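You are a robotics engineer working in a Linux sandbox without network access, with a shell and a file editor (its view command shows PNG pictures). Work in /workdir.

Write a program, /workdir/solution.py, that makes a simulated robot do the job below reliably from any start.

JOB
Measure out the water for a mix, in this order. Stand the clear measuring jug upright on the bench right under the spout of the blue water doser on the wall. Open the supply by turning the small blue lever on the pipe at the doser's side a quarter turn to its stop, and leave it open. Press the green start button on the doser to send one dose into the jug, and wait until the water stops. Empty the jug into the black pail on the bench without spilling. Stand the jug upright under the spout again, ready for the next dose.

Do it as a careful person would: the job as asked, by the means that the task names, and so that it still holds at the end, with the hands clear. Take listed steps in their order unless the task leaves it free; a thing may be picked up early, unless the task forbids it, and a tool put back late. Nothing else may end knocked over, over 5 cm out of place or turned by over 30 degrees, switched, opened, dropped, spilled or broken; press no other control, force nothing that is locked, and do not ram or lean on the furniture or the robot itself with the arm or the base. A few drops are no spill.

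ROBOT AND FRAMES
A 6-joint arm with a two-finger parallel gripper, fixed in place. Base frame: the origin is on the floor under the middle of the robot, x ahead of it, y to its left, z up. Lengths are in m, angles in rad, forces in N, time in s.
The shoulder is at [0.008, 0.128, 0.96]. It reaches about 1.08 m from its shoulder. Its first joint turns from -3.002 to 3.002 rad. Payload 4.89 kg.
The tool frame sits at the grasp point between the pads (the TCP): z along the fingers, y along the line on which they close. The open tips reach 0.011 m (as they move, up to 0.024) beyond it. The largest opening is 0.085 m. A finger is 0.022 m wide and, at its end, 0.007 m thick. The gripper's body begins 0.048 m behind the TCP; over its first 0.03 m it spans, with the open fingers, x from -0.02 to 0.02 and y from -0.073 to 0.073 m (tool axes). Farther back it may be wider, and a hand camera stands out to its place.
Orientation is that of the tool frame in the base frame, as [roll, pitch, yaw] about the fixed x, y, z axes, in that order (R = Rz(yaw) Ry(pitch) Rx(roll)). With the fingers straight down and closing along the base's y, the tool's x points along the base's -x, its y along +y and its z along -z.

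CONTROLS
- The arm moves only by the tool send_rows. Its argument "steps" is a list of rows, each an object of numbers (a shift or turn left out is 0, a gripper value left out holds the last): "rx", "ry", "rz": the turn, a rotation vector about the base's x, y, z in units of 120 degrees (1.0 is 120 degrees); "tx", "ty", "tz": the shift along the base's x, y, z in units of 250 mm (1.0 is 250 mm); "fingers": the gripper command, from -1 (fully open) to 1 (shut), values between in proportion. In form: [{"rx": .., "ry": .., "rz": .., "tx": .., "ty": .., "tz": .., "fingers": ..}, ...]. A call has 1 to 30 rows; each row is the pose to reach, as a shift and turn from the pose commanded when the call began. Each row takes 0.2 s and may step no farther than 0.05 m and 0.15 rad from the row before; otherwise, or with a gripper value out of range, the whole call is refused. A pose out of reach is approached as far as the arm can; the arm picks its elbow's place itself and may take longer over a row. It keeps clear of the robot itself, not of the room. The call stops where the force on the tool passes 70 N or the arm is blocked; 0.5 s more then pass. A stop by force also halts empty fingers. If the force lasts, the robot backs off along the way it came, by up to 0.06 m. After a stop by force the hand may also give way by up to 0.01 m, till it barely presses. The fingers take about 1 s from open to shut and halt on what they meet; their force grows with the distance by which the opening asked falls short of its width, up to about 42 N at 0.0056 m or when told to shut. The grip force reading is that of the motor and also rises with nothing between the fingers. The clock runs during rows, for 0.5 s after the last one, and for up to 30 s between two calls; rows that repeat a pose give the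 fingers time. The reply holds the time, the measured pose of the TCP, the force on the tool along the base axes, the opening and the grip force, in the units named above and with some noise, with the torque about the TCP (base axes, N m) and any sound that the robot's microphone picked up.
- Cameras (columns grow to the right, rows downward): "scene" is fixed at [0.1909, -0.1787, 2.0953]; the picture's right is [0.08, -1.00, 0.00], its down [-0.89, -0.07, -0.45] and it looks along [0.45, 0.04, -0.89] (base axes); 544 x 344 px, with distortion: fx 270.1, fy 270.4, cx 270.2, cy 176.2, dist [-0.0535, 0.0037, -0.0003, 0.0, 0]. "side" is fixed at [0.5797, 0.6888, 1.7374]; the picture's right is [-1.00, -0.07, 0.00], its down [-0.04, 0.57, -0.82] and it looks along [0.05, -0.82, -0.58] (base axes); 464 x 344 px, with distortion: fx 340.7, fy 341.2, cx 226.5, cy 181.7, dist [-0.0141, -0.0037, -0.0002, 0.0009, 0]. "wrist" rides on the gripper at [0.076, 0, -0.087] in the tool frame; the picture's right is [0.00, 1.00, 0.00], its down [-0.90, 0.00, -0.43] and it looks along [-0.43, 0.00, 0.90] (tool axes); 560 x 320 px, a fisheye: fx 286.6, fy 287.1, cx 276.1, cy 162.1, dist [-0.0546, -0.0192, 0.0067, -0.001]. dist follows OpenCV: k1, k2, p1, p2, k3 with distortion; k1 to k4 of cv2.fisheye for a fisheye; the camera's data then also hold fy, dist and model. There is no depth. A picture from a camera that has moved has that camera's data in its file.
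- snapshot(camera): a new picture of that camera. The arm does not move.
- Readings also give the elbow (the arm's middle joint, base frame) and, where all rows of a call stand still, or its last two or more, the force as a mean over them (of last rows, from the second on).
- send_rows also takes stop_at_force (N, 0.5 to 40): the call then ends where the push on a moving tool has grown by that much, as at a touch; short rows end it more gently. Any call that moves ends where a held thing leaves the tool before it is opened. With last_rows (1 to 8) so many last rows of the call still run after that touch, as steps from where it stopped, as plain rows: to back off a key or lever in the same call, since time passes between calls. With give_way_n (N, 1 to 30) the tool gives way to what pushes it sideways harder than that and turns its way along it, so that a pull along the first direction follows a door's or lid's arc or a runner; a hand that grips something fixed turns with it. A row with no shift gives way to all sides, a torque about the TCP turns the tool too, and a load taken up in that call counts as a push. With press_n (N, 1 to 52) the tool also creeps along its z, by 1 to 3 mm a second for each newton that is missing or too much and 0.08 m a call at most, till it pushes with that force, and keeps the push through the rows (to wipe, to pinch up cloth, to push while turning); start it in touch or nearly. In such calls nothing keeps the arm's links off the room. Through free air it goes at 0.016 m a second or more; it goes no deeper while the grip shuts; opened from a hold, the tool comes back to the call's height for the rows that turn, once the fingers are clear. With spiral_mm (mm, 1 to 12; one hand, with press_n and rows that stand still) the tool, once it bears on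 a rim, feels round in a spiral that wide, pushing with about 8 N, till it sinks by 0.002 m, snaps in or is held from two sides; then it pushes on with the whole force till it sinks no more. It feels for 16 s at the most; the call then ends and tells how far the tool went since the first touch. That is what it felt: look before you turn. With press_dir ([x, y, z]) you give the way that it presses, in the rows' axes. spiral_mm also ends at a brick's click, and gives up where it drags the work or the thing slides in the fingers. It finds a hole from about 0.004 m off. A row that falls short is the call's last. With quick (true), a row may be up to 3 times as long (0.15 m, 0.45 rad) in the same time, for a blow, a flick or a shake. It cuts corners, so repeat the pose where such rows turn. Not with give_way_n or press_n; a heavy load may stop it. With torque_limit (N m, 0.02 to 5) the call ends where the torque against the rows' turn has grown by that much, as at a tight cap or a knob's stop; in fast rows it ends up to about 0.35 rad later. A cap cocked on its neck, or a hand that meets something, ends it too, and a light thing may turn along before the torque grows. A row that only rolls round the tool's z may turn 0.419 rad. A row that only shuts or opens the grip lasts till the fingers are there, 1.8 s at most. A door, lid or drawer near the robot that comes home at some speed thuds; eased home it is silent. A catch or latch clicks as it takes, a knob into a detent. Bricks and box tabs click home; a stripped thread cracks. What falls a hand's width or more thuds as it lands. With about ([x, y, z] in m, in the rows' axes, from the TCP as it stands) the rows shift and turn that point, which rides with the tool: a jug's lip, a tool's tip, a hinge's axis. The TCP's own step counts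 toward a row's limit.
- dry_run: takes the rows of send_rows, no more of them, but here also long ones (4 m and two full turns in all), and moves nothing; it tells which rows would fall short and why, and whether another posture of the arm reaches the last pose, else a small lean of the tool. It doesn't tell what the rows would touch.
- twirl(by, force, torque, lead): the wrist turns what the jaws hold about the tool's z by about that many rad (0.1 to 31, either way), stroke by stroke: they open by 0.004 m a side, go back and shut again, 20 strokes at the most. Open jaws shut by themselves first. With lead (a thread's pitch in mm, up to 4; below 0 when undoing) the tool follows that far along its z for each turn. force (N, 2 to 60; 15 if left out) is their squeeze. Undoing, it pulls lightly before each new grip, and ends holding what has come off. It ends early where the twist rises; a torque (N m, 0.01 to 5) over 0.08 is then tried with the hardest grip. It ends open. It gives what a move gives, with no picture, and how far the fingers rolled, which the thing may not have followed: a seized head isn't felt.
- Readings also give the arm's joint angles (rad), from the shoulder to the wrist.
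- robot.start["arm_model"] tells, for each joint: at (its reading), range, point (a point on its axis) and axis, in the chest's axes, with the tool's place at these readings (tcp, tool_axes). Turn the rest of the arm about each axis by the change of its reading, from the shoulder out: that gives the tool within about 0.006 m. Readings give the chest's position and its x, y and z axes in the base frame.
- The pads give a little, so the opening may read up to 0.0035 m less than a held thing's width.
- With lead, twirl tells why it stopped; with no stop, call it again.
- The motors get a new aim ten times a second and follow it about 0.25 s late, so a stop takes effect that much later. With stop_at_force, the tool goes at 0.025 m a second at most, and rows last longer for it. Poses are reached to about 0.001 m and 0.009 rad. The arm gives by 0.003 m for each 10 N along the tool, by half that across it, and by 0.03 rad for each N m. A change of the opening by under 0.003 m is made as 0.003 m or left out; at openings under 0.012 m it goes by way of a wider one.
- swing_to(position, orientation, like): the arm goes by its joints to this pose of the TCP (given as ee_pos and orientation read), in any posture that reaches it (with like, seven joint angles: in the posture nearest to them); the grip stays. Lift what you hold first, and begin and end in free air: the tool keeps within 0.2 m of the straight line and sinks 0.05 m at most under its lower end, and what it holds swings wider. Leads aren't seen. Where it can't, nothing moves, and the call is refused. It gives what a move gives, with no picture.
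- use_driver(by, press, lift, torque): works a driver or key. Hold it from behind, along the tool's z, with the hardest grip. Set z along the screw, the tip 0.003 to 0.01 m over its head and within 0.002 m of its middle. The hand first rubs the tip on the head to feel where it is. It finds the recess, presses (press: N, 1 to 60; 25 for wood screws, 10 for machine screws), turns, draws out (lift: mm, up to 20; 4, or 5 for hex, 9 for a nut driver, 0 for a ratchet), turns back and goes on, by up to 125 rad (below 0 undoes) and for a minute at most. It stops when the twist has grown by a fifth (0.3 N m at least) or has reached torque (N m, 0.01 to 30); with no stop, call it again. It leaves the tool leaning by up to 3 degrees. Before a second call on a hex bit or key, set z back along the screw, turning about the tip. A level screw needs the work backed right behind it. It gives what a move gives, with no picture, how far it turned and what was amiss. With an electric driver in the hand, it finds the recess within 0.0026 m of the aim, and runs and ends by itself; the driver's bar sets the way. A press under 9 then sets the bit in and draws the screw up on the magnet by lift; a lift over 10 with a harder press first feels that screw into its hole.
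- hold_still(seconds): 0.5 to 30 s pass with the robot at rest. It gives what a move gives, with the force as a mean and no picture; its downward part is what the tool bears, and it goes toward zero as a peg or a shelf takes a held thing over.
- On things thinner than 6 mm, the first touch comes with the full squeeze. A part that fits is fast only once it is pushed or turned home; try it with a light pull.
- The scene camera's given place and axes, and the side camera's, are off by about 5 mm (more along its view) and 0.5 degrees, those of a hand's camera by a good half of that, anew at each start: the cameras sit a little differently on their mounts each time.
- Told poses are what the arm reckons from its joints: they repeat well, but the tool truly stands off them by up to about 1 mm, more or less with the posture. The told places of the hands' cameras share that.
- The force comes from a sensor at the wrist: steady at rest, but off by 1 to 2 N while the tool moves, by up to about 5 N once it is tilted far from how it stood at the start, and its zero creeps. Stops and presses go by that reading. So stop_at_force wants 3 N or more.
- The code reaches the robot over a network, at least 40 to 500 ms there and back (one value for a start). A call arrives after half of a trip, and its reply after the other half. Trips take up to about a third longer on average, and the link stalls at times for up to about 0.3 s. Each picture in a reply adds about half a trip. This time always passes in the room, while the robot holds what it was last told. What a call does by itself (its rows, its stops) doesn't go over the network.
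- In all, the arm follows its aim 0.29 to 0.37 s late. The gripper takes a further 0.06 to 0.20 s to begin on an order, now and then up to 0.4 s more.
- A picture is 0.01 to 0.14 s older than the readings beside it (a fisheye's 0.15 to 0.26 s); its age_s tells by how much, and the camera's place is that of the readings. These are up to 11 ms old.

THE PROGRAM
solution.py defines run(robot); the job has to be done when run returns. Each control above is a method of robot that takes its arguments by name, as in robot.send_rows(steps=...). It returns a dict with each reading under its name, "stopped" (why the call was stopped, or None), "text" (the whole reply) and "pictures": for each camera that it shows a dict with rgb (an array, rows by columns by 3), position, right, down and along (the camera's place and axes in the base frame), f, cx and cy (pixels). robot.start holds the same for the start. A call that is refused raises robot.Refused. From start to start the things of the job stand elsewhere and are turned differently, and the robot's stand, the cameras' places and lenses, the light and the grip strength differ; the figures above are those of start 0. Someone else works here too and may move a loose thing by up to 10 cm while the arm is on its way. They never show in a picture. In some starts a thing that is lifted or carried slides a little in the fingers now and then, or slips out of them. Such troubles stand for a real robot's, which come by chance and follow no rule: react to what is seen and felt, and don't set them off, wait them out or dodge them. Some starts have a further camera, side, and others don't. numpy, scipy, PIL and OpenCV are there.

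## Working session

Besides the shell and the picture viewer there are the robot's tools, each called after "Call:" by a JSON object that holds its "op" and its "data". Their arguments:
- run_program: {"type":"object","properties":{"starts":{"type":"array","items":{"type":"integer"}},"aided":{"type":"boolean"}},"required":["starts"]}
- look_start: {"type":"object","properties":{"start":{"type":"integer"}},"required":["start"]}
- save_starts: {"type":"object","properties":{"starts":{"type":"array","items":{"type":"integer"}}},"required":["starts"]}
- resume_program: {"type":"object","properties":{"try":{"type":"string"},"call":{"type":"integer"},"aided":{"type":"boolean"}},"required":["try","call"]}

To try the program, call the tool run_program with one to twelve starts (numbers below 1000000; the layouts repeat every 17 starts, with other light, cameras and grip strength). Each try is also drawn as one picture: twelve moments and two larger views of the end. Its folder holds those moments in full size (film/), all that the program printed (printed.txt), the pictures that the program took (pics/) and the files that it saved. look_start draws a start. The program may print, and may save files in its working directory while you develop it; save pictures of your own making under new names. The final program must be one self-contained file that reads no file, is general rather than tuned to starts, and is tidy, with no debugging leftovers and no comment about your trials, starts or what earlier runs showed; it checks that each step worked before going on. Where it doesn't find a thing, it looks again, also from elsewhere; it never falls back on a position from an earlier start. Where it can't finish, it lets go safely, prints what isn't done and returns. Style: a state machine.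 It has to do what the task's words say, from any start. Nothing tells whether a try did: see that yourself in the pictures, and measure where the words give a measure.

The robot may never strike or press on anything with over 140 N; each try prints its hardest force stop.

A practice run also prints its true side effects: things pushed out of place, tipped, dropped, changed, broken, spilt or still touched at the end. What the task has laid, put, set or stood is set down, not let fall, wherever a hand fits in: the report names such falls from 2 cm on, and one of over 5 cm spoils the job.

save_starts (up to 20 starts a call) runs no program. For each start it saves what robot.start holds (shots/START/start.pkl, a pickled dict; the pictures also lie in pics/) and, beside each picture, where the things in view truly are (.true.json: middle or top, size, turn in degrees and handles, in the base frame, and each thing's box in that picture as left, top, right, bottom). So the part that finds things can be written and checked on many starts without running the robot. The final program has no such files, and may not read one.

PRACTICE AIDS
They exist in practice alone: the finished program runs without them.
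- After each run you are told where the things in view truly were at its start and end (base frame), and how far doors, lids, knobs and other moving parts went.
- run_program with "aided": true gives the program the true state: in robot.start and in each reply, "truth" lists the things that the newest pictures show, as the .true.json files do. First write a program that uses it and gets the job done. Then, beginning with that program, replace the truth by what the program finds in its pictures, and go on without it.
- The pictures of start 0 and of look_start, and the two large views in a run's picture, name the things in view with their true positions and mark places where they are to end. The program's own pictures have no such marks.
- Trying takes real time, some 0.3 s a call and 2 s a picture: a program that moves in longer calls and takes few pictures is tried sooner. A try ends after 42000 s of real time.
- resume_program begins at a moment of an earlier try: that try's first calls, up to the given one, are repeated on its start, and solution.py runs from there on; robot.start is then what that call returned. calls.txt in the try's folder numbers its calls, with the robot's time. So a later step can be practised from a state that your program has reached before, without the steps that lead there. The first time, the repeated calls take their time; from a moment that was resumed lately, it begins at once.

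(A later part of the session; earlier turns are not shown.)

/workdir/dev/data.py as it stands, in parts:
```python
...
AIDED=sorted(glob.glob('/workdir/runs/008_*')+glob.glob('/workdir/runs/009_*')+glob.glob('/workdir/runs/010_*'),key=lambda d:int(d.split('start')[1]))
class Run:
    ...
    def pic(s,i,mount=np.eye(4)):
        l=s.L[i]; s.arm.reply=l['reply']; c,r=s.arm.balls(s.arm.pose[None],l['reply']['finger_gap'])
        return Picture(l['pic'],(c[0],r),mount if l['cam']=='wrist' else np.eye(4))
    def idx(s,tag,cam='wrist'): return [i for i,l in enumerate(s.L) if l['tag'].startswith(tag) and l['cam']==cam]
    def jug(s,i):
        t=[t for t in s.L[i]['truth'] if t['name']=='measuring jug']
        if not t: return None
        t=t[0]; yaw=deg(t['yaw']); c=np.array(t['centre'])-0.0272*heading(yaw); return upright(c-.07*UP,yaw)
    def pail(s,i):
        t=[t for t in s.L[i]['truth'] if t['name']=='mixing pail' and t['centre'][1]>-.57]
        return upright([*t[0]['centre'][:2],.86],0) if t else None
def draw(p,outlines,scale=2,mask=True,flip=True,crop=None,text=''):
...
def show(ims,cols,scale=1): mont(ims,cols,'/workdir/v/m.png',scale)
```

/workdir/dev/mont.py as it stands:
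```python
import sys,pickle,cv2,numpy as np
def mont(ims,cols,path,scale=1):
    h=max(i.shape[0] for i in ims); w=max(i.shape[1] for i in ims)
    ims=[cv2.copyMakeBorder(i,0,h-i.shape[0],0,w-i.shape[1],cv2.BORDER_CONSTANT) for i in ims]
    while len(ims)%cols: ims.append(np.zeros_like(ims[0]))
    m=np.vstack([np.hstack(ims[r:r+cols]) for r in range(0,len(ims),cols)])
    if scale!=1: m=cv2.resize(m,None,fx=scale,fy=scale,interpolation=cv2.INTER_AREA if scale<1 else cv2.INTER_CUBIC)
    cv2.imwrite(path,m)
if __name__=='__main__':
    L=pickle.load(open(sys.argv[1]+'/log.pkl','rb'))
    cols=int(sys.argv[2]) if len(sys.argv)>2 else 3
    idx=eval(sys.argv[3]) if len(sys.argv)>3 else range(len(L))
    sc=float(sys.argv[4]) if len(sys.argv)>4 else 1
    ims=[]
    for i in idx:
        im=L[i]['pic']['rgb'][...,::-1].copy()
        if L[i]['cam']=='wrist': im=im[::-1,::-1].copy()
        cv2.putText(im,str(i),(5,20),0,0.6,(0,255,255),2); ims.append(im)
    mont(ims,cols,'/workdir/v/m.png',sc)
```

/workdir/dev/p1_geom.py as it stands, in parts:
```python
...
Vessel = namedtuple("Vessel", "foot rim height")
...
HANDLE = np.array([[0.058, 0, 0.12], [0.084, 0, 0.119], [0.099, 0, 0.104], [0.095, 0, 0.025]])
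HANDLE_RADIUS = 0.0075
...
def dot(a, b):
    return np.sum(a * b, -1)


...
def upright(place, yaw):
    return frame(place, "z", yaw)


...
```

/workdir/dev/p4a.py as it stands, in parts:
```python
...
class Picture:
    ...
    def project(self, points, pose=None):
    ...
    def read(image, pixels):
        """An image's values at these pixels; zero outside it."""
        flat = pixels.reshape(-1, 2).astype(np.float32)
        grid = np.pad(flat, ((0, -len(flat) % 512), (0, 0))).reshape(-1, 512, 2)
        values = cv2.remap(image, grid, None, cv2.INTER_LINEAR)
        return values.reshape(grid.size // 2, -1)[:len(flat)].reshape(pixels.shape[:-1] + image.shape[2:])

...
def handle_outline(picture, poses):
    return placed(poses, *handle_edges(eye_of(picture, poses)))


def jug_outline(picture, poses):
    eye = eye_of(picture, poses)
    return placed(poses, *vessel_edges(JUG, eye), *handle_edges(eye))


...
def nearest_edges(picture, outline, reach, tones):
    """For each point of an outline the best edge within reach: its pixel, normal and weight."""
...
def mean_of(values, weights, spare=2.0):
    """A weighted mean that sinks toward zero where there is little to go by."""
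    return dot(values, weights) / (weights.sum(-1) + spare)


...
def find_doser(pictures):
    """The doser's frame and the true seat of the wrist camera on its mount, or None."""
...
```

```bash
cd /workdir/dev && cat p4a.py && cat data.py
```

```text
# ---------------------------------------------------------------- pictures

class Picture:
    """A camera's picture, with its lens and with the parts that the robot hides."""

    def __init__(self, shot, balls, mount=np.eye(4)):
        axes = np.array([shot[key] for key in ("right", "down", "along")]).T
        self.told = frame(shot["position"], "xyz", Rotation.from_matrix(axes).as_euler("xyz"))
        self.pose = self.told @ mount
        self.fisheye, self.lens = shot["model"] == "fisheye", np.array(shot["dist"], float)
        self.focus, self.centre = np.array([shot["f"], shot["fy"]]), np.array([shot["cx"], shot["cy"]])
        self.rgb = cv2.GaussianBlur(shot["rgb"].astype(np.float32), (0, 0), 0.8)
        red, green, blue = np.moveaxis(self.rgb, -1, 0)
        total = red + green + blue + 40
        self.tones = np.dstack([0.3 * np.log(total), (red - blue) / total, (green - (red + blue) / 2) / total])
        height, width = red.shape
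        rays = self.rays(np.dstack(np.meshgrid(np.arange(0, width, 2.0), np.arange(0, height, 2.0))))
        away = balls[0] - place_of(self.pose)
        ahead = rays @ away.T
        hit = (dot(away, away) - ahead ** 2 < balls[1] ** 2) & (ahead > 0) & (norm(away, axis=1) > balls[1])
        free = np.where(hit, ahead, 99.0).min(-1)
        if self.fisheye:
            free[rays @ self.pose[:3, 2] < np.cos(deg(57))] = 0
        self.free = cv2.resize(free.astype(np.float32), (width, height), interpolation=cv2.INTER_NEAREST)

    def project(self, points, pose=None):
        pose = self.pose if pose is None else pose
        x, y, z = np.moveaxis((points - place_of(pose)) @ pose[:3, :3], -1, 0)
        k, r = self.lens, np.hypot(x, y) + 1e-9
        angle = np.minimum(np.arctan2(r, z), 1.3)
        if self.fisheye:
            scale = angle * np.polyval([k[3], k[2], k[1], k[0], 1], angle ** 2) / r
            return np.stack([x * scale, y * scale], -1) * self.focus + self.centre
        slope = np.minimum(np.tan(angle), 1.8)
        x, y, r2 = x * slope / r, y * slope / r, slope ** 2
        scale = np.polyval([k[4], k[1], k[0], 1], r2) + 2 * (k[2] * y + k[3] * x)
        return np.stack([x * scale + k[3] * r2, y * scale + k[2] * r2], -1) * self.focus + self.centre

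    def rays(self, pixels):
        flat = ((pixels - self.centre) / self.focus).reshape(-1, 1, 2)
        undistort = cv2.fisheye.undistortPoints if self.fisheye else cv2.undistortPoints
        slopes = undistort(flat, np.eye(3), self.lens).reshape(pixels.shape)
        return unit(slopes @ self.pose[:3, :2].T + self.pose[:3, 2])

    @staticmethod
    def read(image, pixels):
        """An image's values at these pixels; zero outside it."""
        flat = pixels.reshape(-1, 2).astype(np.float32)
        grid = np.pad(flat, ((0, -len(flat) % 512), (0, 0))).reshape(-1, 512, 2)
        values = cv2.remap(image, grid, None, cv2.INTER_LINEAR)
        return values.reshape(grid.size // 2, -1)[:len(flat)].reshape(pixels.shape[:-1] + image.shape[2:])

    def blue(self):
        """The pixels that are much bluer than the bulk of the picture."""
        bluest, bulk = np.percentile(self.tones[self.free > 1, 1], [1, 60])
        return self.tones[..., 1] < min((bluest + bulk) / 2, bulk - 0.08)

    def sees(self, points):
        return self.read(self.free, self.project(points)) > norm(points - place_of(self.pose), axis=-1)

    def edges(self, outline):
        """An outline's pixels, their normals, and how much each counts."""
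        pixels = self.project(outline.points)
        along = unit(self.project(outline.points + 1e-3 * outline.tangents) - pixels)
        return pixels, along[..., ::-1] * [1, -1], outline.weights * self.sees(outline.points)


# Points on the edges of a thing as one camera sees it, with the edges' directions.
Outline = namedtuple("Outline", "points tangents weights")


def placed(poses, *parts):
    """One outline from parts that are given in the thing's own frame."""
    shape = poses.shape[:-2]
    points = [np.broadcast_to(p[0], shape + p[0].shape[-2:]) for p in parts]
    tangents = np.concatenate([np.broadcast_to(p[1], q.shape) for p, q in zip(parts, points)], -2)
    weights = np.concatenate([np.broadcast_to(p[2], q.shape[:-1]) for p, q in zip(parts, points)], -1)
    return Outline(apply(poses, np.concatenate(points, -2)), tangents @ np.swapaxes(poses[..., :3, :3], -1, -2),
                   weights.astype(float))


def vessel_edges(vessel, eye):
    """The rim, the two flanks and the near side of the foot, seen from the eye."""
    radius = lambda z: vessel.foot + (vessel.rim - vessel.foot) * z / vessel.height
    ring = np.linspace(0, 2 * np.pi, 36, endpoint=False)
    parts = [(vessel.rim * heading(ring) + vessel.height * UP, heading(ring + np.pi / 2), 1.0)]
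    bearing = np.arctan2(eye[..., 1], eye[..., 0])
    half = np.arccos(np.clip(radius(eye[..., 2]) / np.hypot(eye[..., 0], eye[..., 1]), -1, 1))
    shown = np.clip(half - 0.4, 0, 1)
    z = vessel.height * np.linspace(0.1, 0.9, 10)[:, None]
    for side in (-1, 1):
        out = heading(bearing + side * half)
        parts.append((out * radius(z) + z * UP, side * (out * (radius(1) - radius(0)) + UP), shown))
    arc = bearing + half * np.linspace(-0.85, 0.85, 11)
    return parts + [(vessel.foot * heading(arc), heading(arc + np.pi / 2), shown)]


def handle_edges(eye):
    """Both sides and the end of the jug's handle, where the wall doesn't hide them."""
    line = spread(HANDLE, 15)
    along, sight = unit(np.gradient(line, axis=0)), unit(eye - line)
    across = np.cross(along, sight)
    ray = line[:, None] + np.linspace(0.015, 0.16, 9)[:, None] * sight[..., None, :]
    hidden = ((np.hypot(ray[..., 0], ray[..., 1]) < JUG.rim - 0.003) & (ray[..., 2] < JUG.height)).any(-1)
    weights = norm(across, axis=-1) * ~hidden
    parts = [(line + side * HANDLE_RADIUS * unit(across), side * along, weights) for side in (-1, 1)]
    return parts


def eye_of(picture, poses):
    """The camera's place in a thing's frame."""
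    return (place_of(picture.pose) - place_of(poses))[..., None, :] @ poses[..., :3, :3]


def body_outline(picture, poses):
    return placed(poses, *vessel_edges(JUG, eye_of(picture, poses)))


def handle_outline(picture, poses):
    return placed(poses, *handle_edges(eye_of(picture, poses)))


def jug_outline(picture, poses):
    eye = eye_of(picture, poses)
    return placed(poses, *vessel_edges(JUG, eye), *handle_edges(eye))


def pail_outline(picture, poses):
    return placed(poses, *vessel_edges(PAIL, eye_of(picture, poses)))


def ring_edges(centre, radius, count):
    """A circle that faces along x."""
    angles = np.linspace(0, 2 * np.pi, count, endpoint=False)
    return centre + radius * np.roll(heading(angles), 1, -1), np.roll(heading(angles + np.pi / 2), 1, -1), 1.0


def panel_outline(picture, poses):
    """The display, the start button and the lamp on the doser's face."""
    corners = DISPLAY + DISPLAY_HALF * np.array([[0, 1, 1], [0, -1, 1], [0, -1, -1], [0, 1, -1]])
    sides = [(np.linspace(a, b, 14)[1:-1], unit(b - a), 1.0) for a, b in zip(corners, np.roll(corners, -1, 0))]
    return placed(poses, *sides, ring_edges(BUTTON, BUTTON_RADIUS, 20), ring_edges(LAMP, LAMP_RADIUS, 8))


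# ---------------------------------------------------------------- fitting outlines

FAINT = 0.006  # the least change of tone over one pixel that counts as an edge


def nearest_edges(picture, outline, reach, tones):
    """For each point of an outline the best edge within reach: its pixel, normal and weight."""
    pixels, normals, weights = picture.edges(outline)
    steps = np.arange(-reach - 1, reach + 1.1, 0.5)
    profile = picture.read(picture.tones, pixels[:, None] + steps[:, None] * normals[:, None])
    slope, steps = norm((profile[:, 2:] - profile[:, :-2]) * tones, axis=-1), steps[1:-1]
    left, middle, right = slope[:, :-2], slope[:, 1:-1], slope[:, 2:]
    peaks = middle * (middle > left) * (middle >= right)
    best = np.argmax(peaks / (1 + (2 * steps[1:-1] / reach) ** 2), 1)[:, None]
    left, middle, right, peaks = (np.take_along_axis(a, best, 1)[:, 0] for a in (left, middle, right, peaks))
    offset = steps[1:-1][best[:, 0]] + np.clip(0.25 * (right - left) / (2 * middle - left - right + 1e-9), -0.5, 0.5)
    return pixels + offset[:, None] * normals, normals, weights, peaks ** 2 / (peaks ** 2 + FAINT ** 2)


def fit(pictures, outline_of, pose_of, doubts, reaches=(7, 5, 3, 3), tones=(1, 1, 1)):
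    """Fit an outline to the edges in the pictures.

    pose_of(values, picture) places the thing; doubts are the likely sizes of the values.
    Returns the values, and for each point of the outline its weight and how well it fits.
    """
    doubts, scaled = np.array(doubts), np.zeros(len(doubts))
    nudges = np.vstack([np.zeros(len(doubts)), 0.01 * np.eye(len(doubts))])

    def misses(trials):
        rows = []
        for picture, (pixels, normals, *_) in zip(pictures, edges):
            poses = np.array([pose_of(trial * doubts, picture) for trial in trials])
            rows.append(dot(picture.project(outline_of(picture, poses).points) - pixels, normals))
        return np.hstack(rows)

    for reach in reaches:
        edges = [nearest_edges(p, outline_of(p, pose_of(scaled * doubts, p)), reach, tones) for p in pictures]
        weights, strength = (np.hstack([e[i] for e in edges]) for i in (2, 3))
        for _ in range(3):
            miss = misses(scaled + nudges)
            slopes = (miss[1:] - miss[0]) / 0.01
            weighed = slopes * weights * strength / (1 + (4 * miss[0] / reach) ** 2)
            scaled -= np.linalg.solve(weighed @ slopes.T + np.eye(len(doubts)), weighed @ miss[0] + scaled)
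    return scaled * doubts, weights, strength / (1 + (misses([scaled])[0] / 1.5) ** 4)


def mean_of(values, weights, spare=2.0):
    """A weighted mean that sinks toward zero where there is little to go by."""
    return dot(values, weights) / (weights.sum(-1) + spare)


def nudge(values):
    """A small shift and turn as a pose."""
    return frame(values[:3], "xyz", values[3:6])


def panel_marks(picture):
    """The pixels of the display and the green button in a blue housing, or None."""
    blue = picture.blue().astype(np.uint8)
    contours, family = cv2.findContours(blue, cv2.RETR_CCOMP, cv2.CHAIN_APPROX_NONE)
    holes = {}
    for contour, links in zip(contours, family[0] if contours else []):
        moments = cv2.moments(contour)
        if links[3] >= 0 and moments["m00"] > 40:
            inside = cv2.drawContours(np.zeros_like(blue), [contour], 0, 1, -1) > 0
            middle = np.array([moments["m10"], moments["m01"]]) / moments["m00"]
            holes.setdefault(links[3], []).append((moments["m00"], np.median(picture.tones[inside, 2]), middle))
    for group in holes.values():
        display, button = max(group, key=lambda h: h[0]), max(group, key=lambda h: h[1])
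        if button[1] > 0.08 and 3 < display[0] / button[0] < 20:
            return np.array([display[2], button[2]])
    return None


def find_doser(pictures):
    """The doser's frame and the true seat of the wrist camera on its mount, or None."""
    marked = [(p, marks) for p in pictures if (marks := panel_marks(p)) is not None]
    if not marked:
        return None
    picture, marks = marked[0]
    ray = picture.rays(marks)[0]
    facing_yaw = np.arctan2(ray[1], ray[0])
    guess = np.r_[place_of(picture.pose) + 0.35 * ray - apply(frame(angles=facing_yaw), DISPLAY)[0], facing_yaw]

    def misses(values):
        points = apply(upright(values[:3], values[3]), [DISPLAY, BUTTON])
        return np.hstack([(p.project(points) - marks).ravel() for p, marks in marked] + [values[3] - facing_yaw])

    values = least_squares(misses, guess).x
    rough = upright(values[:3], values[3]) @ frame(DISPLAY)
    doser_of = lambda v: rough @ upright(v[:3], v[3]) @ frame(-DISPLAY)
    values, weights, fits = fit(
        pictures, panel_outline, lambda v, p: p.pose @ inv(p.pose @ nudge(v[4:])) @ doser_of(v),
        [0.02] * 3 + [0.3] + [0.0007] * 3 + [0.001] * 3, reaches=(14, 10, 6, 4, 3), tones=(0, 1, 0))
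    return (doser_of(values), nudge(values[4:]), mean_of(fits, weights))


def match(picture, outline, width):
    """How well each of several outlines lies along edges, from 0 to 1."""
    pixels, normals, weights = picture.edges(outline)
    across, along = (norm(picture.read(picture.tones, pixels + width * way)
                          - picture.read(picture.tones, pixels - width * way), axis=-1)
                     for way in (normals, normals[..., ::-1] * [1, -1]))
    return mean_of(across ** 2 / (across ** 2 + 4 * along ** 2 + (5 * FAINT) ** 2), weights, 0.15 * weights.shape[-1])


def standing(places, yaws=0.0):
    """Upright poses at these places."""
    places, ahead = np.broadcast_arrays(places, heading(np.asarray(yaws)))
    poses = np.tile(np.eye(4), places.shape[:-1] + (1, 1))
    poses[..., :3, 0], poses[..., :3, 1], poses[..., :3, 3] = ahead, np.cross(UP, ahead), places
    return poses


def bench_places(doser, step):
    x, y = np.meshgrid(np.arange(*BENCH_X, step), np.arange(*BENCH_Y, step))
    return apply(doser, np.stack([x.ravel(), y.ravel(), 0 * x.ravel()], -1))


def vessel_places(picture, doser, vessel, outline_of, looks_right):
    """The likeliest places of a vessel on the bench. looks_right judges tones against the bench's."""
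    places = bench_places(doser, 0.012)
    bench = picture.read(picture.tones, picture.project(places[picture.sees(places)]))
    if len(bench) < 50:
        return []
    inner = np.vstack([circle(vessel, share, 5) * [0.75, 0.75, 1] for share in (0.1, 0.55, 1.0)])

    def colour(places):
        points = places[:, None] + inner
        tones = picture.read(picture.tones, picture.project(points)) - np.median(bench, 0)
        return mean_of(looks_right(*np.moveaxis(tones, -1, 0)), picture.sees(points))

    places = places[colour(places) > 0.55]
    offsets = np.array(list(product((-0.0045, -0.0015, 0.0015, 0.0045), repeat=2))) @ np.eye(2, 3)
    places = (places[:, None] + offsets).reshape(-1, 3)
    if not len(places):
        return []
    scores = 0.3 * colour(places) + np.hstack([match(picture, outline_of(picture, standing(some)), 2.5)
                                               for some in np.array_split(places, len(places) // 2000 + 1)])
    best = []
    while len(best) < 3 and scores.max() > 0.4:
        best.append(places[np.argmax(scores)])
        scores[norm(places - best[-1], axis=1) < 0.03] = 0
    return best


def fit_standing(pictures, outline_of, pose, reaches=(7, 5, 3, 3)):
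    """The pose of a thing that stands about here, and the weight and fit of each outline point."""
    pose_of = lambda v, picture=None: pose @ upright(v[:3], v[3])
    values, weights, fits = fit(pictures, outline_of, pose_of, [0.01, 0.01, 0.0005, 0.1], reaches)
    return pose_of(values * [1, 1, 0, 1]), weights, fits


def pale(light, warm, green):
    return (light > -0.13) & (warm < -0.035) & (warm > -0.17) & (abs(green) < 0.04)


def black(light, warm, green):
    return (light < -0.17) & (warm < -0.04) & (warm > -0.16)


def search_jug(picture, doser):
    found = []
    for place in vessel_places(picture, doser, JUG, body_outline, pale):
        pose, weights, fits = fit_standing([picture], body_outline, standing(place))
        found.append((mean_of(fits, weights, 8), pose))
    return sorted(found, key=lambda f: -f[0])


def search_pail(picture, doser):
    found = []
    for place in vessel_places(picture, doser, PAIL, pail_outline, black):
        pose, weights, fits = fit_standing([picture], pail_outline, standing(place))
        found.append((mean_of(fits, weights, 8), pose))
    return sorted(found, key=lambda f: -f[0])
import sys,pickle,glob,time; sys.path.insert(0,'/workdir/dev')
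import os
_parts=['p1_geom','p2_arm','p3_plan']+(['p4_eyes'] if os.path.exists('/workdir/dev/p4_eyes.py') else ['p4a'])
exec(''.join(open(f'/workdir/dev/{n}.py').read() for n in _parts))
from mont import mont
np.set_printoptions(precision=4,suppress=True,linewidth=170)
AIDED=sorted(glob.glob('/workdir/runs/008_*')+glob.glob('/workdir/runs/009_*')+glob.glob('/workdir/runs/010_*'),key=lambda d:int(d.split('start')[1]))
class Run:
    def __init__(s,d):
        s.d=d; s.name=d.split('/')[-1]; s.L=pickle.load(open(d+'/log.pkl','rb')); s.start,s.calls=pickle.load(open(d+'/calls.pkl','rb')); s.arm=Arm(s)
        st=[t for l in s.L for t in l['truth'] or [] if t['name']=='doser stand']
        s.doser=upright(st[0]['top'],0) if st else None
    def pic(s,i,mount=np.eye(4)):
        l=s.L[i]; s.arm.reply=l['reply']; c,r=s.arm.balls(s.arm.pose[None],l['reply']['finger_gap'])
        return Picture(l['pic'],(c[0],r),mount if l['cam']=='wrist' else np.eye(4))
    def idx(s,tag,cam='wrist'): return [i for i,l in enumerate(s.L) if l['tag'].startswith(tag) and l['cam']==cam]
    def jug(s,i):
        t=[t for t in s.L[i]['truth'] if t['name']=='measuring jug']
        if not t: return None
        t=t[0]; yaw=deg(t['yaw']); c=np.array(t['centre'])-0.0272*heading(yaw); return upright(c-.07*UP,yaw)
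    def pail(s,i):
        t=[t for t in s.L[i]['truth'] if t['name']=='mixing pail' and t['centre'][1]>-.57]
        return upright([*t[0]['centre'][:2],.86],0) if t else None
def draw(p,outlines,scale=2,mask=True,flip=True,crop=None,text=''):
    im=np.clip(p.rgb[...,::-1],0,255).astype(np.uint8).copy()
    if mask: im[p.free<.2,2]=np.minimum(im[p.free<.2,2].astype(int)+50,255)
    im=cv2.resize(im,None,fx=scale,fy=scale,interpolation=cv2.INTER_CUBIC)
    for o,col in zip(outlines,[(0,0,255),(0,255,0),(255,0,255),(255,255,0)]):
        px,n,w=p.edges(o)
        for u,ww in zip(px,w):
            if ww>.1: cv2.circle(im,tuple(np.round(((u+.5)*scale-.5)*16).astype(int)),int(16*max(1,scale*.5)),col,-1,cv2.LINE_AA,4)
    if crop:
        c=(p.project(outlines[0].points).mean(0)*scale).astype(int); h=crop*scale
        im=cv2.copyMakeBorder(im,h,h,h,h,0); c=np.clip(c,0,[im.shape[1]-2*h,im.shape[0]-2*h]); im=im[c[1]:c[1]+2*h,c[0]:c[0]+2*h]
    if flip and p.fisheye: im=im[::-1,::-1].copy()
    cv2.putText(im,text,(5,18),0,0.55,(0,255,255),2)
    return im
def show(ims,cols,scale=1): mont(ims,cols,'/workdir/v/m.png',scale)
```

```bash
cd /workdir/dev && cat logger.py && cat /tmp/v7.py && cat /tmp/v3.py && cat fake.py simall.py && python3 -c "
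from data import *
r=Run(AIDED[0])
for i,l in enumerate(r.L): print(i,l['tag'],l['cam'],round(l['reply']['time'],1))
for t in r.L[5]['truth']: print(t)
"
```

```text
import pickle as _pickle, traceback as _tb, sys as _sys
class _Logger:
    def __init__(self, robot):
        self._r = robot; self.start = robot.start; self.Refused = robot.Refused; self.log = []; self.tag = ""; self.last = robot.start; self.calls = []
    def __getattr__(self, name):
        f = getattr(self._r, name)
        def call(**kw):
            r = f(**kw)
            st, fr = [], _sys._getframe(1)
            while fr and fr.f_code.co_name != "run": st.append(fr.f_code.co_name); fr = fr.f_back
            tag = "/".join(s for s in st[::-1] if s not in ("look", "look_at", "send", "glide", "go", "<listcomp>"))
            if name == "snapshot":
                self.log.append(dict(tag=tag, cam=kw["camera"], pic=r["pictures"][kw["camera"]], truth=r.get("truth"), reply={k: v for k, v in self.last.items() if k != "pictures"}, call=len(self.calls) + 1))
            elif name != "dry_run":
                self.last = r
            self.calls.append((name, dict({k: v for k, v in r.items() if k != "pictures"}, tag=tag)))
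            return r
        return call
_run = run
def run(robot):
    np.set_printoptions(precision=4, suppress=True, linewidth=170)
    lg = _Logger(robot); out = _sys.stdout; _sys.stdout = open("out.txt", "w")
    try:
        _run(lg)
    except Exception:
        print(_tb.format_exc())
    finally:
        _sys.stdout.close(); _sys.stdout = out
        _pickle.dump(lg.log, open("log.pkl", "wb")); _pickle.dump((robot.start, lg.calls), open("calls.pkl", "wb"))
        print(open("out.txt").read()[-90:])
exec(open('/workdir/dev/data.py').read())
def rep(found,T):
    if T is None: return '?'
    if not found: return 'none'
    e=[norm(place_of(p)[:2]-place_of(T)[:2]) for s,p in found]; wrong=[s for (s,p),x in zip(found,e) if x>.035]
    return (f"{found[0][0]:.2f}/{e[0]*1e3:.0f}"+(f"(w{max(wrong):.2f})" if wrong else '')).replace('0.','.')
for d in AIDED:
    r=Run(d); o=find_doser([r.pic(i) for i in r.idx('measure_doser')+r.idx('find_doser')]); D,M=o[:2]; row=[]; t=time.time()
    for i in r.idx('survey')[:1]+r.idx('survey','scene')[:1]+r.idx('check_jug'):
        row.append(rep(search_jug(r.pic(i,M),D),r.jug(i)))
    row.append('|| pail')
    for i in r.idx('survey')[:1]+r.idx('survey','scene')[:1]+r.idx('pour','scene')+r.idx('pour')[:2]+r.idx('finish'):
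        row.append(rep(search_pail(r.pic(i,M),D),r.pail(i)))
    print(r.name[9:],' '.join(row),round(time.time()-t))
exec(open('/workdir/dev/data.py').read())
ims=[]
for d in AIDED:
    r=Run(d); row=[]
    for idx in (r.idx('find_doser'),r.idx('measure_doser')+r.idx('find_doser')):
        P=[r.pic(i) for i in idx]; t=time.time(); o=find_doser(P)
        if o is None: row.append('none'); continue
        e=inv(r.doser)@o[0]; row.append(f"{np.round(place_of(e)*1e3,1)} yaw {np.degrees(yaw_of(e)):.2f} sup {o[2]:.2f} marks {sum(panel_marks(p) is not None for p in P)}")
    print(r.name[9:],' | '.join(row),np.round(place_of(o[1])*1e3,1),np.round(np.degrees(Rotation.from_matrix(o[1][:3,:3]).as_rotvec()),2),round(time.time()-t,2))
    if d in AIDED[:2]:
        for i in idx: p=r.pic(i,o[1]); ims.append(draw(p,[panel_outline(p,o[0])],2,crop=120,mask=False))
show(ims,3,1)
import pickle, json, glob, numpy as np
from scipy.spatial.transform import Rotation
class Fake:
    """kinematic stand-in with a jug that follows the fingers"""
    class Refused(Exception): pass
    def __init__(s, i):
        s.start = pickle.load(open(f'/workdir/shots/{i}/start.pkl', 'rb'))
        T = {}
        for f in glob.glob(f'/workdir/shots/{i}/pics/*.true.json'):
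            for t in json.load(open(f))['things']:
                if t['name'] == 'mixing pail' and t['name'] in T and T[t['name']]['centre'][1] > t['centre'][1]: continue
                T[t['name']] = t
        s.T = T; s.start['truth'] = list(T.values()); s.r = dict(s.start); s.tag = ''; s.held = None; s.n = 0; s.load = 0
    def tool(s):
        M = np.eye(4); M[:3, :3] = Rotation.from_euler('xyz', s.r['orientation']).as_matrix(); M[:3, 3] = s.r['ee_pos']; return M
    def jug(s):
        J = s.T['measuring jug']; y = np.radians(J['yaw']); M = np.eye(4); M[:3, :3] = Rotation.from_euler('z', y).as_matrix()
        M[:3, 3] = np.array(J['centre']) - M[:3, :3] @ [.0272, 0, .07]; return M
    def send_rows(s, steps, **kw):
        assert 1 <= len(steps) <= 30; s.n += 1
        a = np.array([[r[k] for k in ('rx', 'ry', 'rz', 'tx', 'ty', 'tz')] for r in steps]); a = np.vstack([np.zeros(6), a])
        R = Rotation.from_rotvec(a[:, :3] * np.radians(120))
        assert np.linalg.norm(np.diff(a[:, 3:], axis=0), axis=1).max() * .25 <= .05
        assert (R[1:] * R[:-1].inv()).magnitude().max() <= .15
        shift = a[-1, 3:] * .25; stopped = None
        if kw.get('stop_at_force') and s.held is not None: shift[2] += .012; stopped = 'touch'
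        if kw.get('stop_at_force', 0) > 10: shift *= .4; stopped = 'touch'; s.T['doser stop valve']['now'] = 90
        s.r = dict(s.r, stopped=stopped, ee_pos=list(s.r['ee_pos'] + shift), orientation=list((R[-1] * Rotation.from_euler('xyz', s.r['orientation'])).as_euler('xyz')), time=round(s.r['time'] + .2 * len(steps) + .8, 1))
        gap = (1 - steps[-1]['fingers']) / 2 * .085
        if gap > .02: s.held = None
        elif s.held is None and np.linalg.norm((s.jug() @ [.097, 0, .08, 1])[:3] - s.r['ee_pos']) < .03: s.held = np.linalg.inv(s.tool()) @ s.jug()
        if s.held is not None:
            M = s.tool() @ s.held; J = s.T['measuring jug']; J['centre'] = list((M @ [.0272, 0, .07, 1])[:3]); J['yaw'] = np.degrees(np.arctan2(M[1, 0], M[0, 0])); gap = .014
        s.r['finger_gap'] = gap
        return s.r
    def hold_still(s, seconds): s.r = dict(s.r, time=s.r['time'] + seconds); return dict(s.r, **{'mean force': [0, 0, 0]})
    def snapshot(s, camera): return s.r
import sys,io,time,contextlib; sys.path.insert(0,'/workdir/dev')
exec(''.join(open(f'/workdir/dev/{n}.py').read() for n in ('p1_geom','p2_arm','p3_plan','p4_aided','p5_job')))
from fake import Fake
for i in (map(int,sys.argv[1:]) if sys.argv[1:] else range(17)):
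    f=Fake(i); t=time.time(); o=io.StringIO()
    with contextlib.redirect_stdout(o): j=Job(f); j.run()
    L=o.getvalue().splitlines()
    print(i,j.finished,f.r['time'],f.n,round(time.time()-t,1),[l.strip() for l in L if l.startswith('     ') and ' s ' not in l][:3])
    if sys.argv[1:]: print(o.getvalue())
0 find_doser wrist 6.3
1 measure_doser wrist 9.6
2 measure_doser wrist 12.6
3 measure_doser wrist 15.6
4 survey wrist 19.3
5 survey scene 19.3
6 check_jug wrist 22.6
7 take_empty_jug/take_jug wrist 26.8
8 take_empty_jug/take_jug wrist 28.5
9 take_empty_jug/take_jug wrist 32.5
10 take_empty_jug/take_jug wrist 35.6
11 take_empty_jug/take_jug wrist 38.6
12 take_empty_jug/take_jug wrist 42.4
13 stand_jug/set_down wrist 47.2
14 check_jug wrist 60.5
15 open_supply/see_lever wrist 65.4
16 open_supply/see_lever wrist 99.1
17 check_jug wrist 103.9
18 dose/see_display wrist 107.6
19 dose wrist 110.0
20 dose scene 110.0
21 await_dose/see_display wrist 119.3
22 await_dose wrist 121.9
23 check_jug wrist 125.6
24 lift_full_jug/take_jug wrist 129.4
25 lift_full_jug/take_jug wrist 131.1
26 lift_full_jug/take_jug wrist 134.9
27 lift_full_jug/take_jug wrist 138.1
28 lift_full_jug/take_jug wrist 141.1
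29 lift_full_jug/take_jug wrist 144.9
30 pour/pail_moved wrist 144.9
31 pour/pail_moved scene 144.9
32 pour/pail_moved wrist 154.9
33 pour/pail_moved scene 154.9
34 pour/pail_moved wrist 160.5
35 pour/pail_moved scene 160.5
36 pour/pail_moved wrist 178.2
37 pour/pail_moved scene 178.2
38 pour/pail_moved wrist 185.9
39 pour/pail_moved scene 185.9
40 stand_jug/set_down wrist 192.2
41 check_jug wrist 203.6
42 finish wrist 207.4
{'name': 'measuring jug', 'centre': [0.464, 0.026, 0.93], 'size': [0.163, 0.107, 0.14], 'yaw': 76.0, 'tilt': 0, 'foot_top_z': [0.86, 1.0], 'handles': [[0.482, 0.095, 0.94]]}
{'name': 'doser stand', 'top': [0.79, -0.15, 0.86], 'size': [0.18, 0.18], 'yaw': -90.0}
{'name': 'doser stop valve', 'centre': [0.963, 0.08, 1.246], 'handles': [[0.961, 0.08, 1.266]], 'moves': 'turns', 'axis': [-1.0, 0.0, 0.0], 'pivot': [0.985, 0.08, 1.22], 'now': 0.0, 'shut_open': [0.0, 90.0]}
{'name': 'doser start button', 'centre': [0.895, -0.21, 1.2], 'handles': [[0.891, -0.21, 1.2]], 'moves': 'slides', 'axis': [1.0, 0.0, 0.0], 'now': -0.0, 'shut_open': [0.0, 0.004]}
{'name': 'mixing pail', 'centre': [0.455, -0.419, 0.925], 'size': [0.17, 0.17, 0.13], 'yaw': -84.0, 'tilt': 0, 'foot_top_z': [0.86, 0.99]}
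{'name': 'crusted spatula', 'centre': [0.466, -0.23, 0.87], 'size': [0.228, 0.09, 0.02], 'yaw': 2.0, 'tilt': 0, 'foot_top_z': [0.86, 0.88], 'handles': [[0.41, -0.232, 0.87]]}
```

View /workdir/start0/pics/000_side.png

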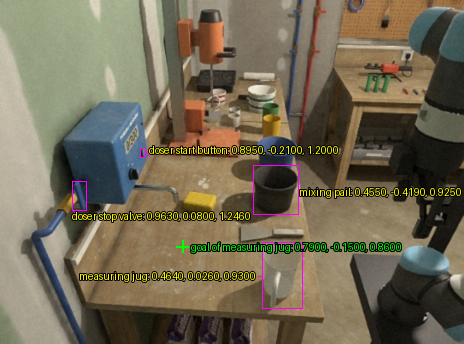

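View /workdir/start0/pics/000_scene.png

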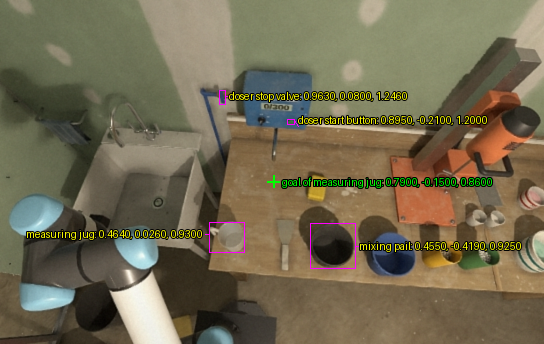

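```bash
cd /workdir/dev && cat > /tmp/v8.py <<'E'
exec(open('/workdir/dev/data.py').read())
ims=[]
for d in AIDED:
    r=Run(d); i=r.idx('check_jug')[0]; p=r.pic(i)
    ims.append(draw(p,[handle_outline(p,r.jug(i))._replace(weights=np.zeros(30))],1,mask=False,text=r.name[9:]))
show(ims[:16],4,.85)
E
python3 /tmp/v8.py
```

```text
(no output)
```

View /workdir/v/m.png

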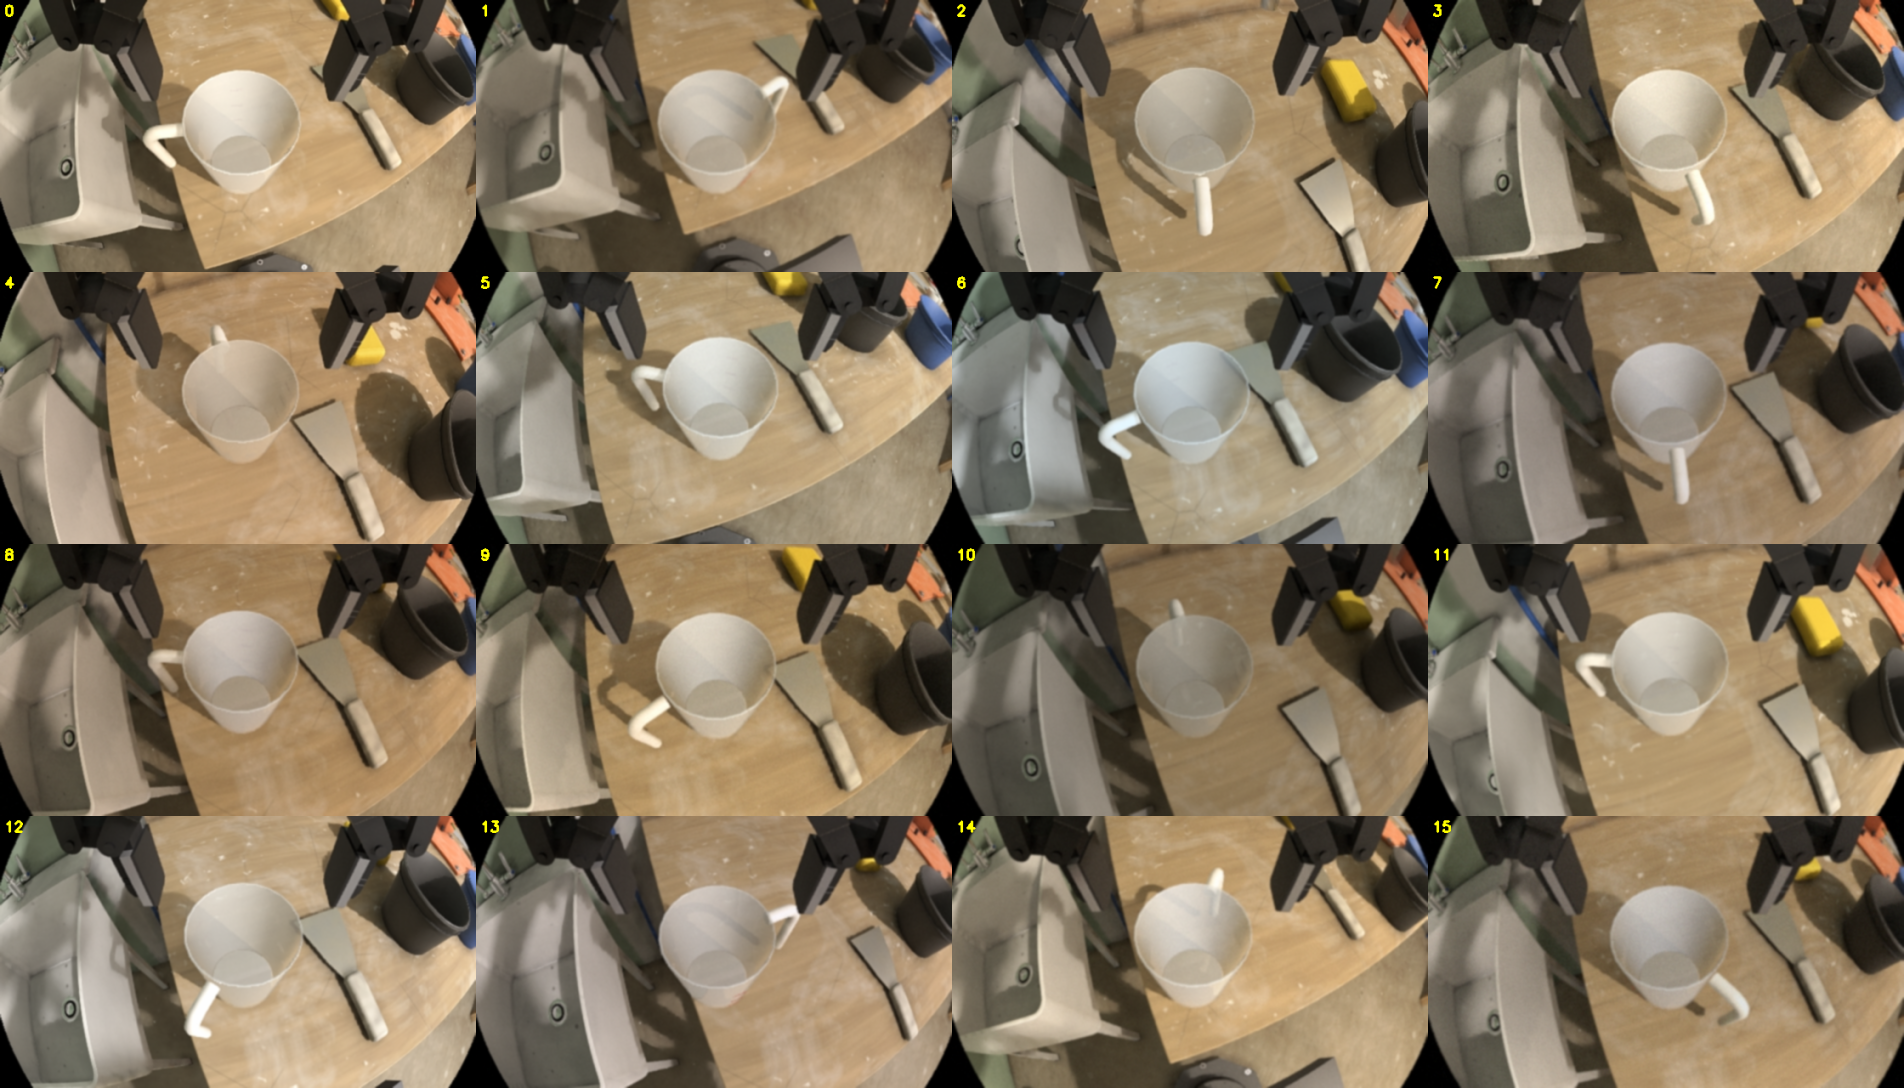

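```bash
cd /workdir/dev && cat > /tmp/v8.py <<'E'
exec(open('/workdir/dev/data.py').read())
ims=[]
for k in (0,1,4,10,12):
    r=Run(AIDED[k]); 
    for i in r.idx('take_empty')[:6][::2]+r.idx('check_jug')[-1:]:
        p=r.pic(i)
        ims.append(draw(p,[jug_outline(p,r.jug(i))],1,mask=True,text=r.name[9:]))
show(ims,4,.85)
E
python3 /tmp/v8.py
```

```text
(no output)
```

View /workdir/v/m.png

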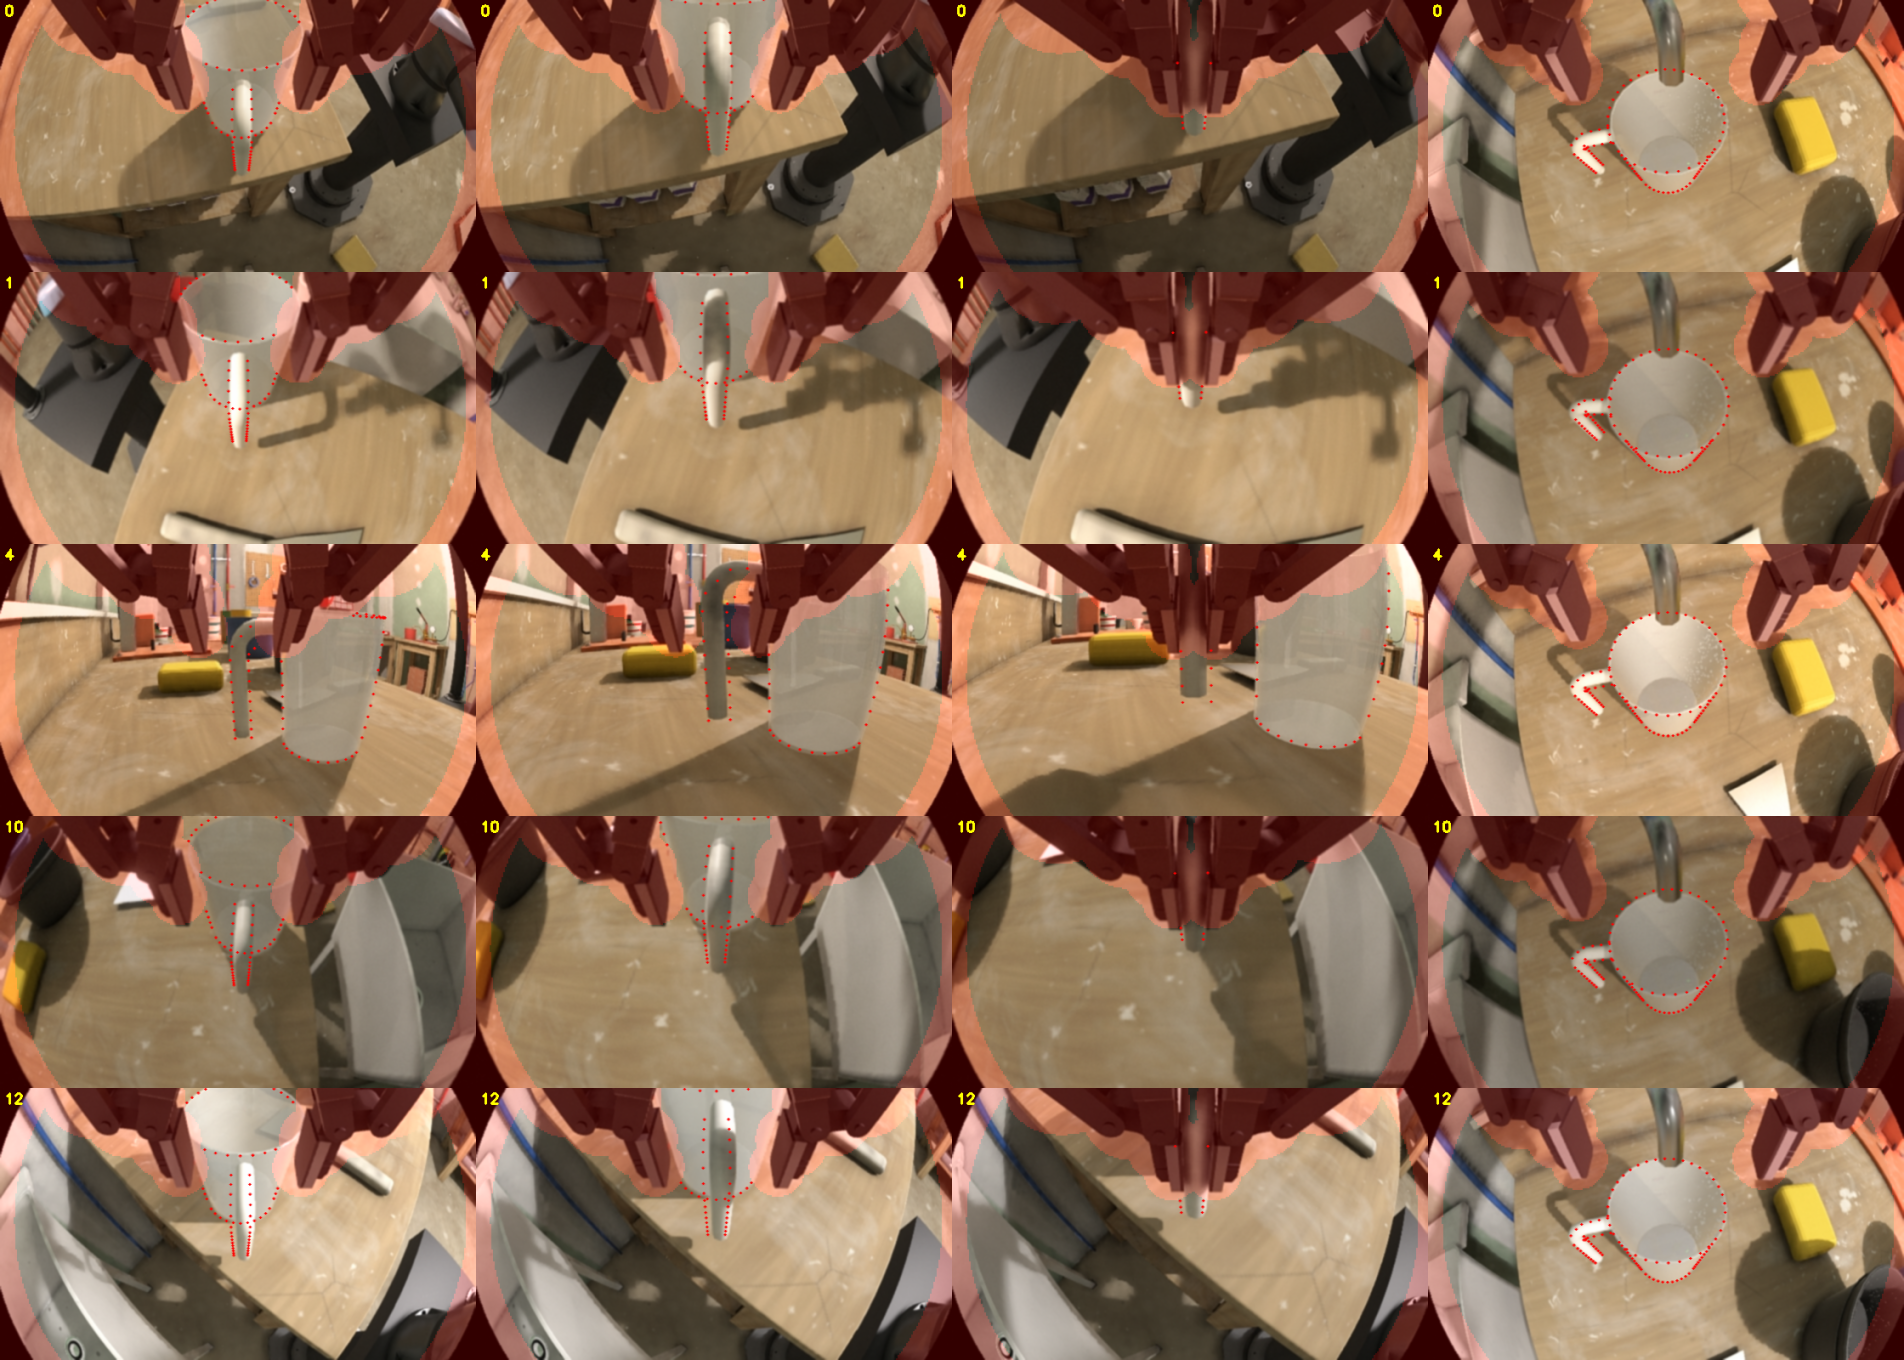

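```bash
cd /workdir/dev && cat > /tmp/v9.py <<'E'
exec(open('/workdir/dev/data.py').read())
items=[];pitems=[]
for d in AIDED:
    r=Run(d); o=find_doser([r.pic(i) for i in r.idx('measure_doser')+r.idx('find_doser')]); D,M=o[:2]
    for i in r.idx('check_jug')[:2]+r.idx('take_empty')[:3:2]+r.idx('lift_full')[:3:2]:
        if r.jug(i) is not None: items.append((r.pic(i,M),r.jug(i)))
    for i in r.idx('survey')[:1]+r.idx('finish'):
        if r.pail(i) is not None: pitems.append((r.pic(i,M),r.pail(i)))
def calib(items,x0,setter,outl,prior):
    x=np.array(x0,float)
    for it in range(4):
        H=np.eye(len(x))/prior**2; g=(x-x0)/prior**2; sup=[]
        for p,T in items:
            setter(x)
            pose_of=lambda v,pp=None: T@upright(v[:3],v[3])
            dv=np.array([.001,.001,.0007,.012])
            v,w,f=fit([p],outl,pose_of,dv,(5,3,3)); sup.append(mean_of(f,w,8))
            px,n,w,s=nearest_edges(p,outl(p,pose_of(v)),3,(1,1,1))
            res=lambda v: dot(p.project(outl(p,pose_of(v)).points)-px,n)
            r0=res(v); J=[(res(v+.01*dv*e)-r0)/.01 for e in np.eye(4)]; K=[]
            for e in np.eye(len(x)): setter(x+1e-5*e); K.append((res(v)-r0)/1e-5)
            A=np.array(J+K); W=w*s/(1+(r0/1.2)**2); HH=(A*W)@A.T; gg=(A*W)@r0; HH[:4,:4]+=np.eye(4); gg[:4]+=v/dv
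            S=HH[4:,:4]@inv(HH[:4,:4]); H+=HH[4:,4:]-S@HH[:4,4:]; g+=gg[4:]-S@gg[:4]
        print(np.round(x,4),np.mean(sup)); x=x-np.linalg.solve(H,g)
    print(np.round(x,4))
def sj(x):
    global JUG,HANDLE,HANDLE_RADIUS
    JUG=Vessel(*x[:3]); HANDLE_RADIUS=x[3]; HANDLE=np.array([[.058,0,x[4]],[x[5],0,x[6]],[x[7],0,x[8]],[x[9],0,.025]])
calib(items,[.045,.0548,.14,.0075,.12,.084,.119,.099,.104,.095],sj,jug_outline,.001)
def sp(x):
    global PAIL
    PAIL=Vessel(*x)
calib(pitems,[.068,.087,.13],sp,pail_outline,.001)
E
python3 /tmp/v9.py
```

```text
[0.045  0.0548 0.14   0.0075 0.12   0.084  0.119  0.099  0.104  0.095 ] 0.6060820452368938
[0.0448 0.0549 0.1403 0.0071 0.1225 0.084  0.1197 0.0992 0.105  0.0951] 0.6442413177813808
[0.0447 0.0549 0.1405 0.007  0.1239 0.0838 0.1209 0.0993 0.106  0.095 ] 0.6568038230308423
[0.0447 0.055  0.1406 0.0069 0.1244 0.0836 0.1221 0.0993 0.1067 0.095 ] 0.6617087161921992
[0.0446 0.055  0.1406 0.0069 0.1246 0.0838 0.1231 0.0993 0.1072 0.0949]
[0.068 0.087 0.13 ] 0.6228494621168703
[0.0695 0.0871 0.1289] 0.6441496584669784
[0.0705 0.0873 0.1281] 0.6528566047691523
[0.0709 0.0874 0.1278] 0.6527298247096561
[0.071  0.0874 0.1278]
```

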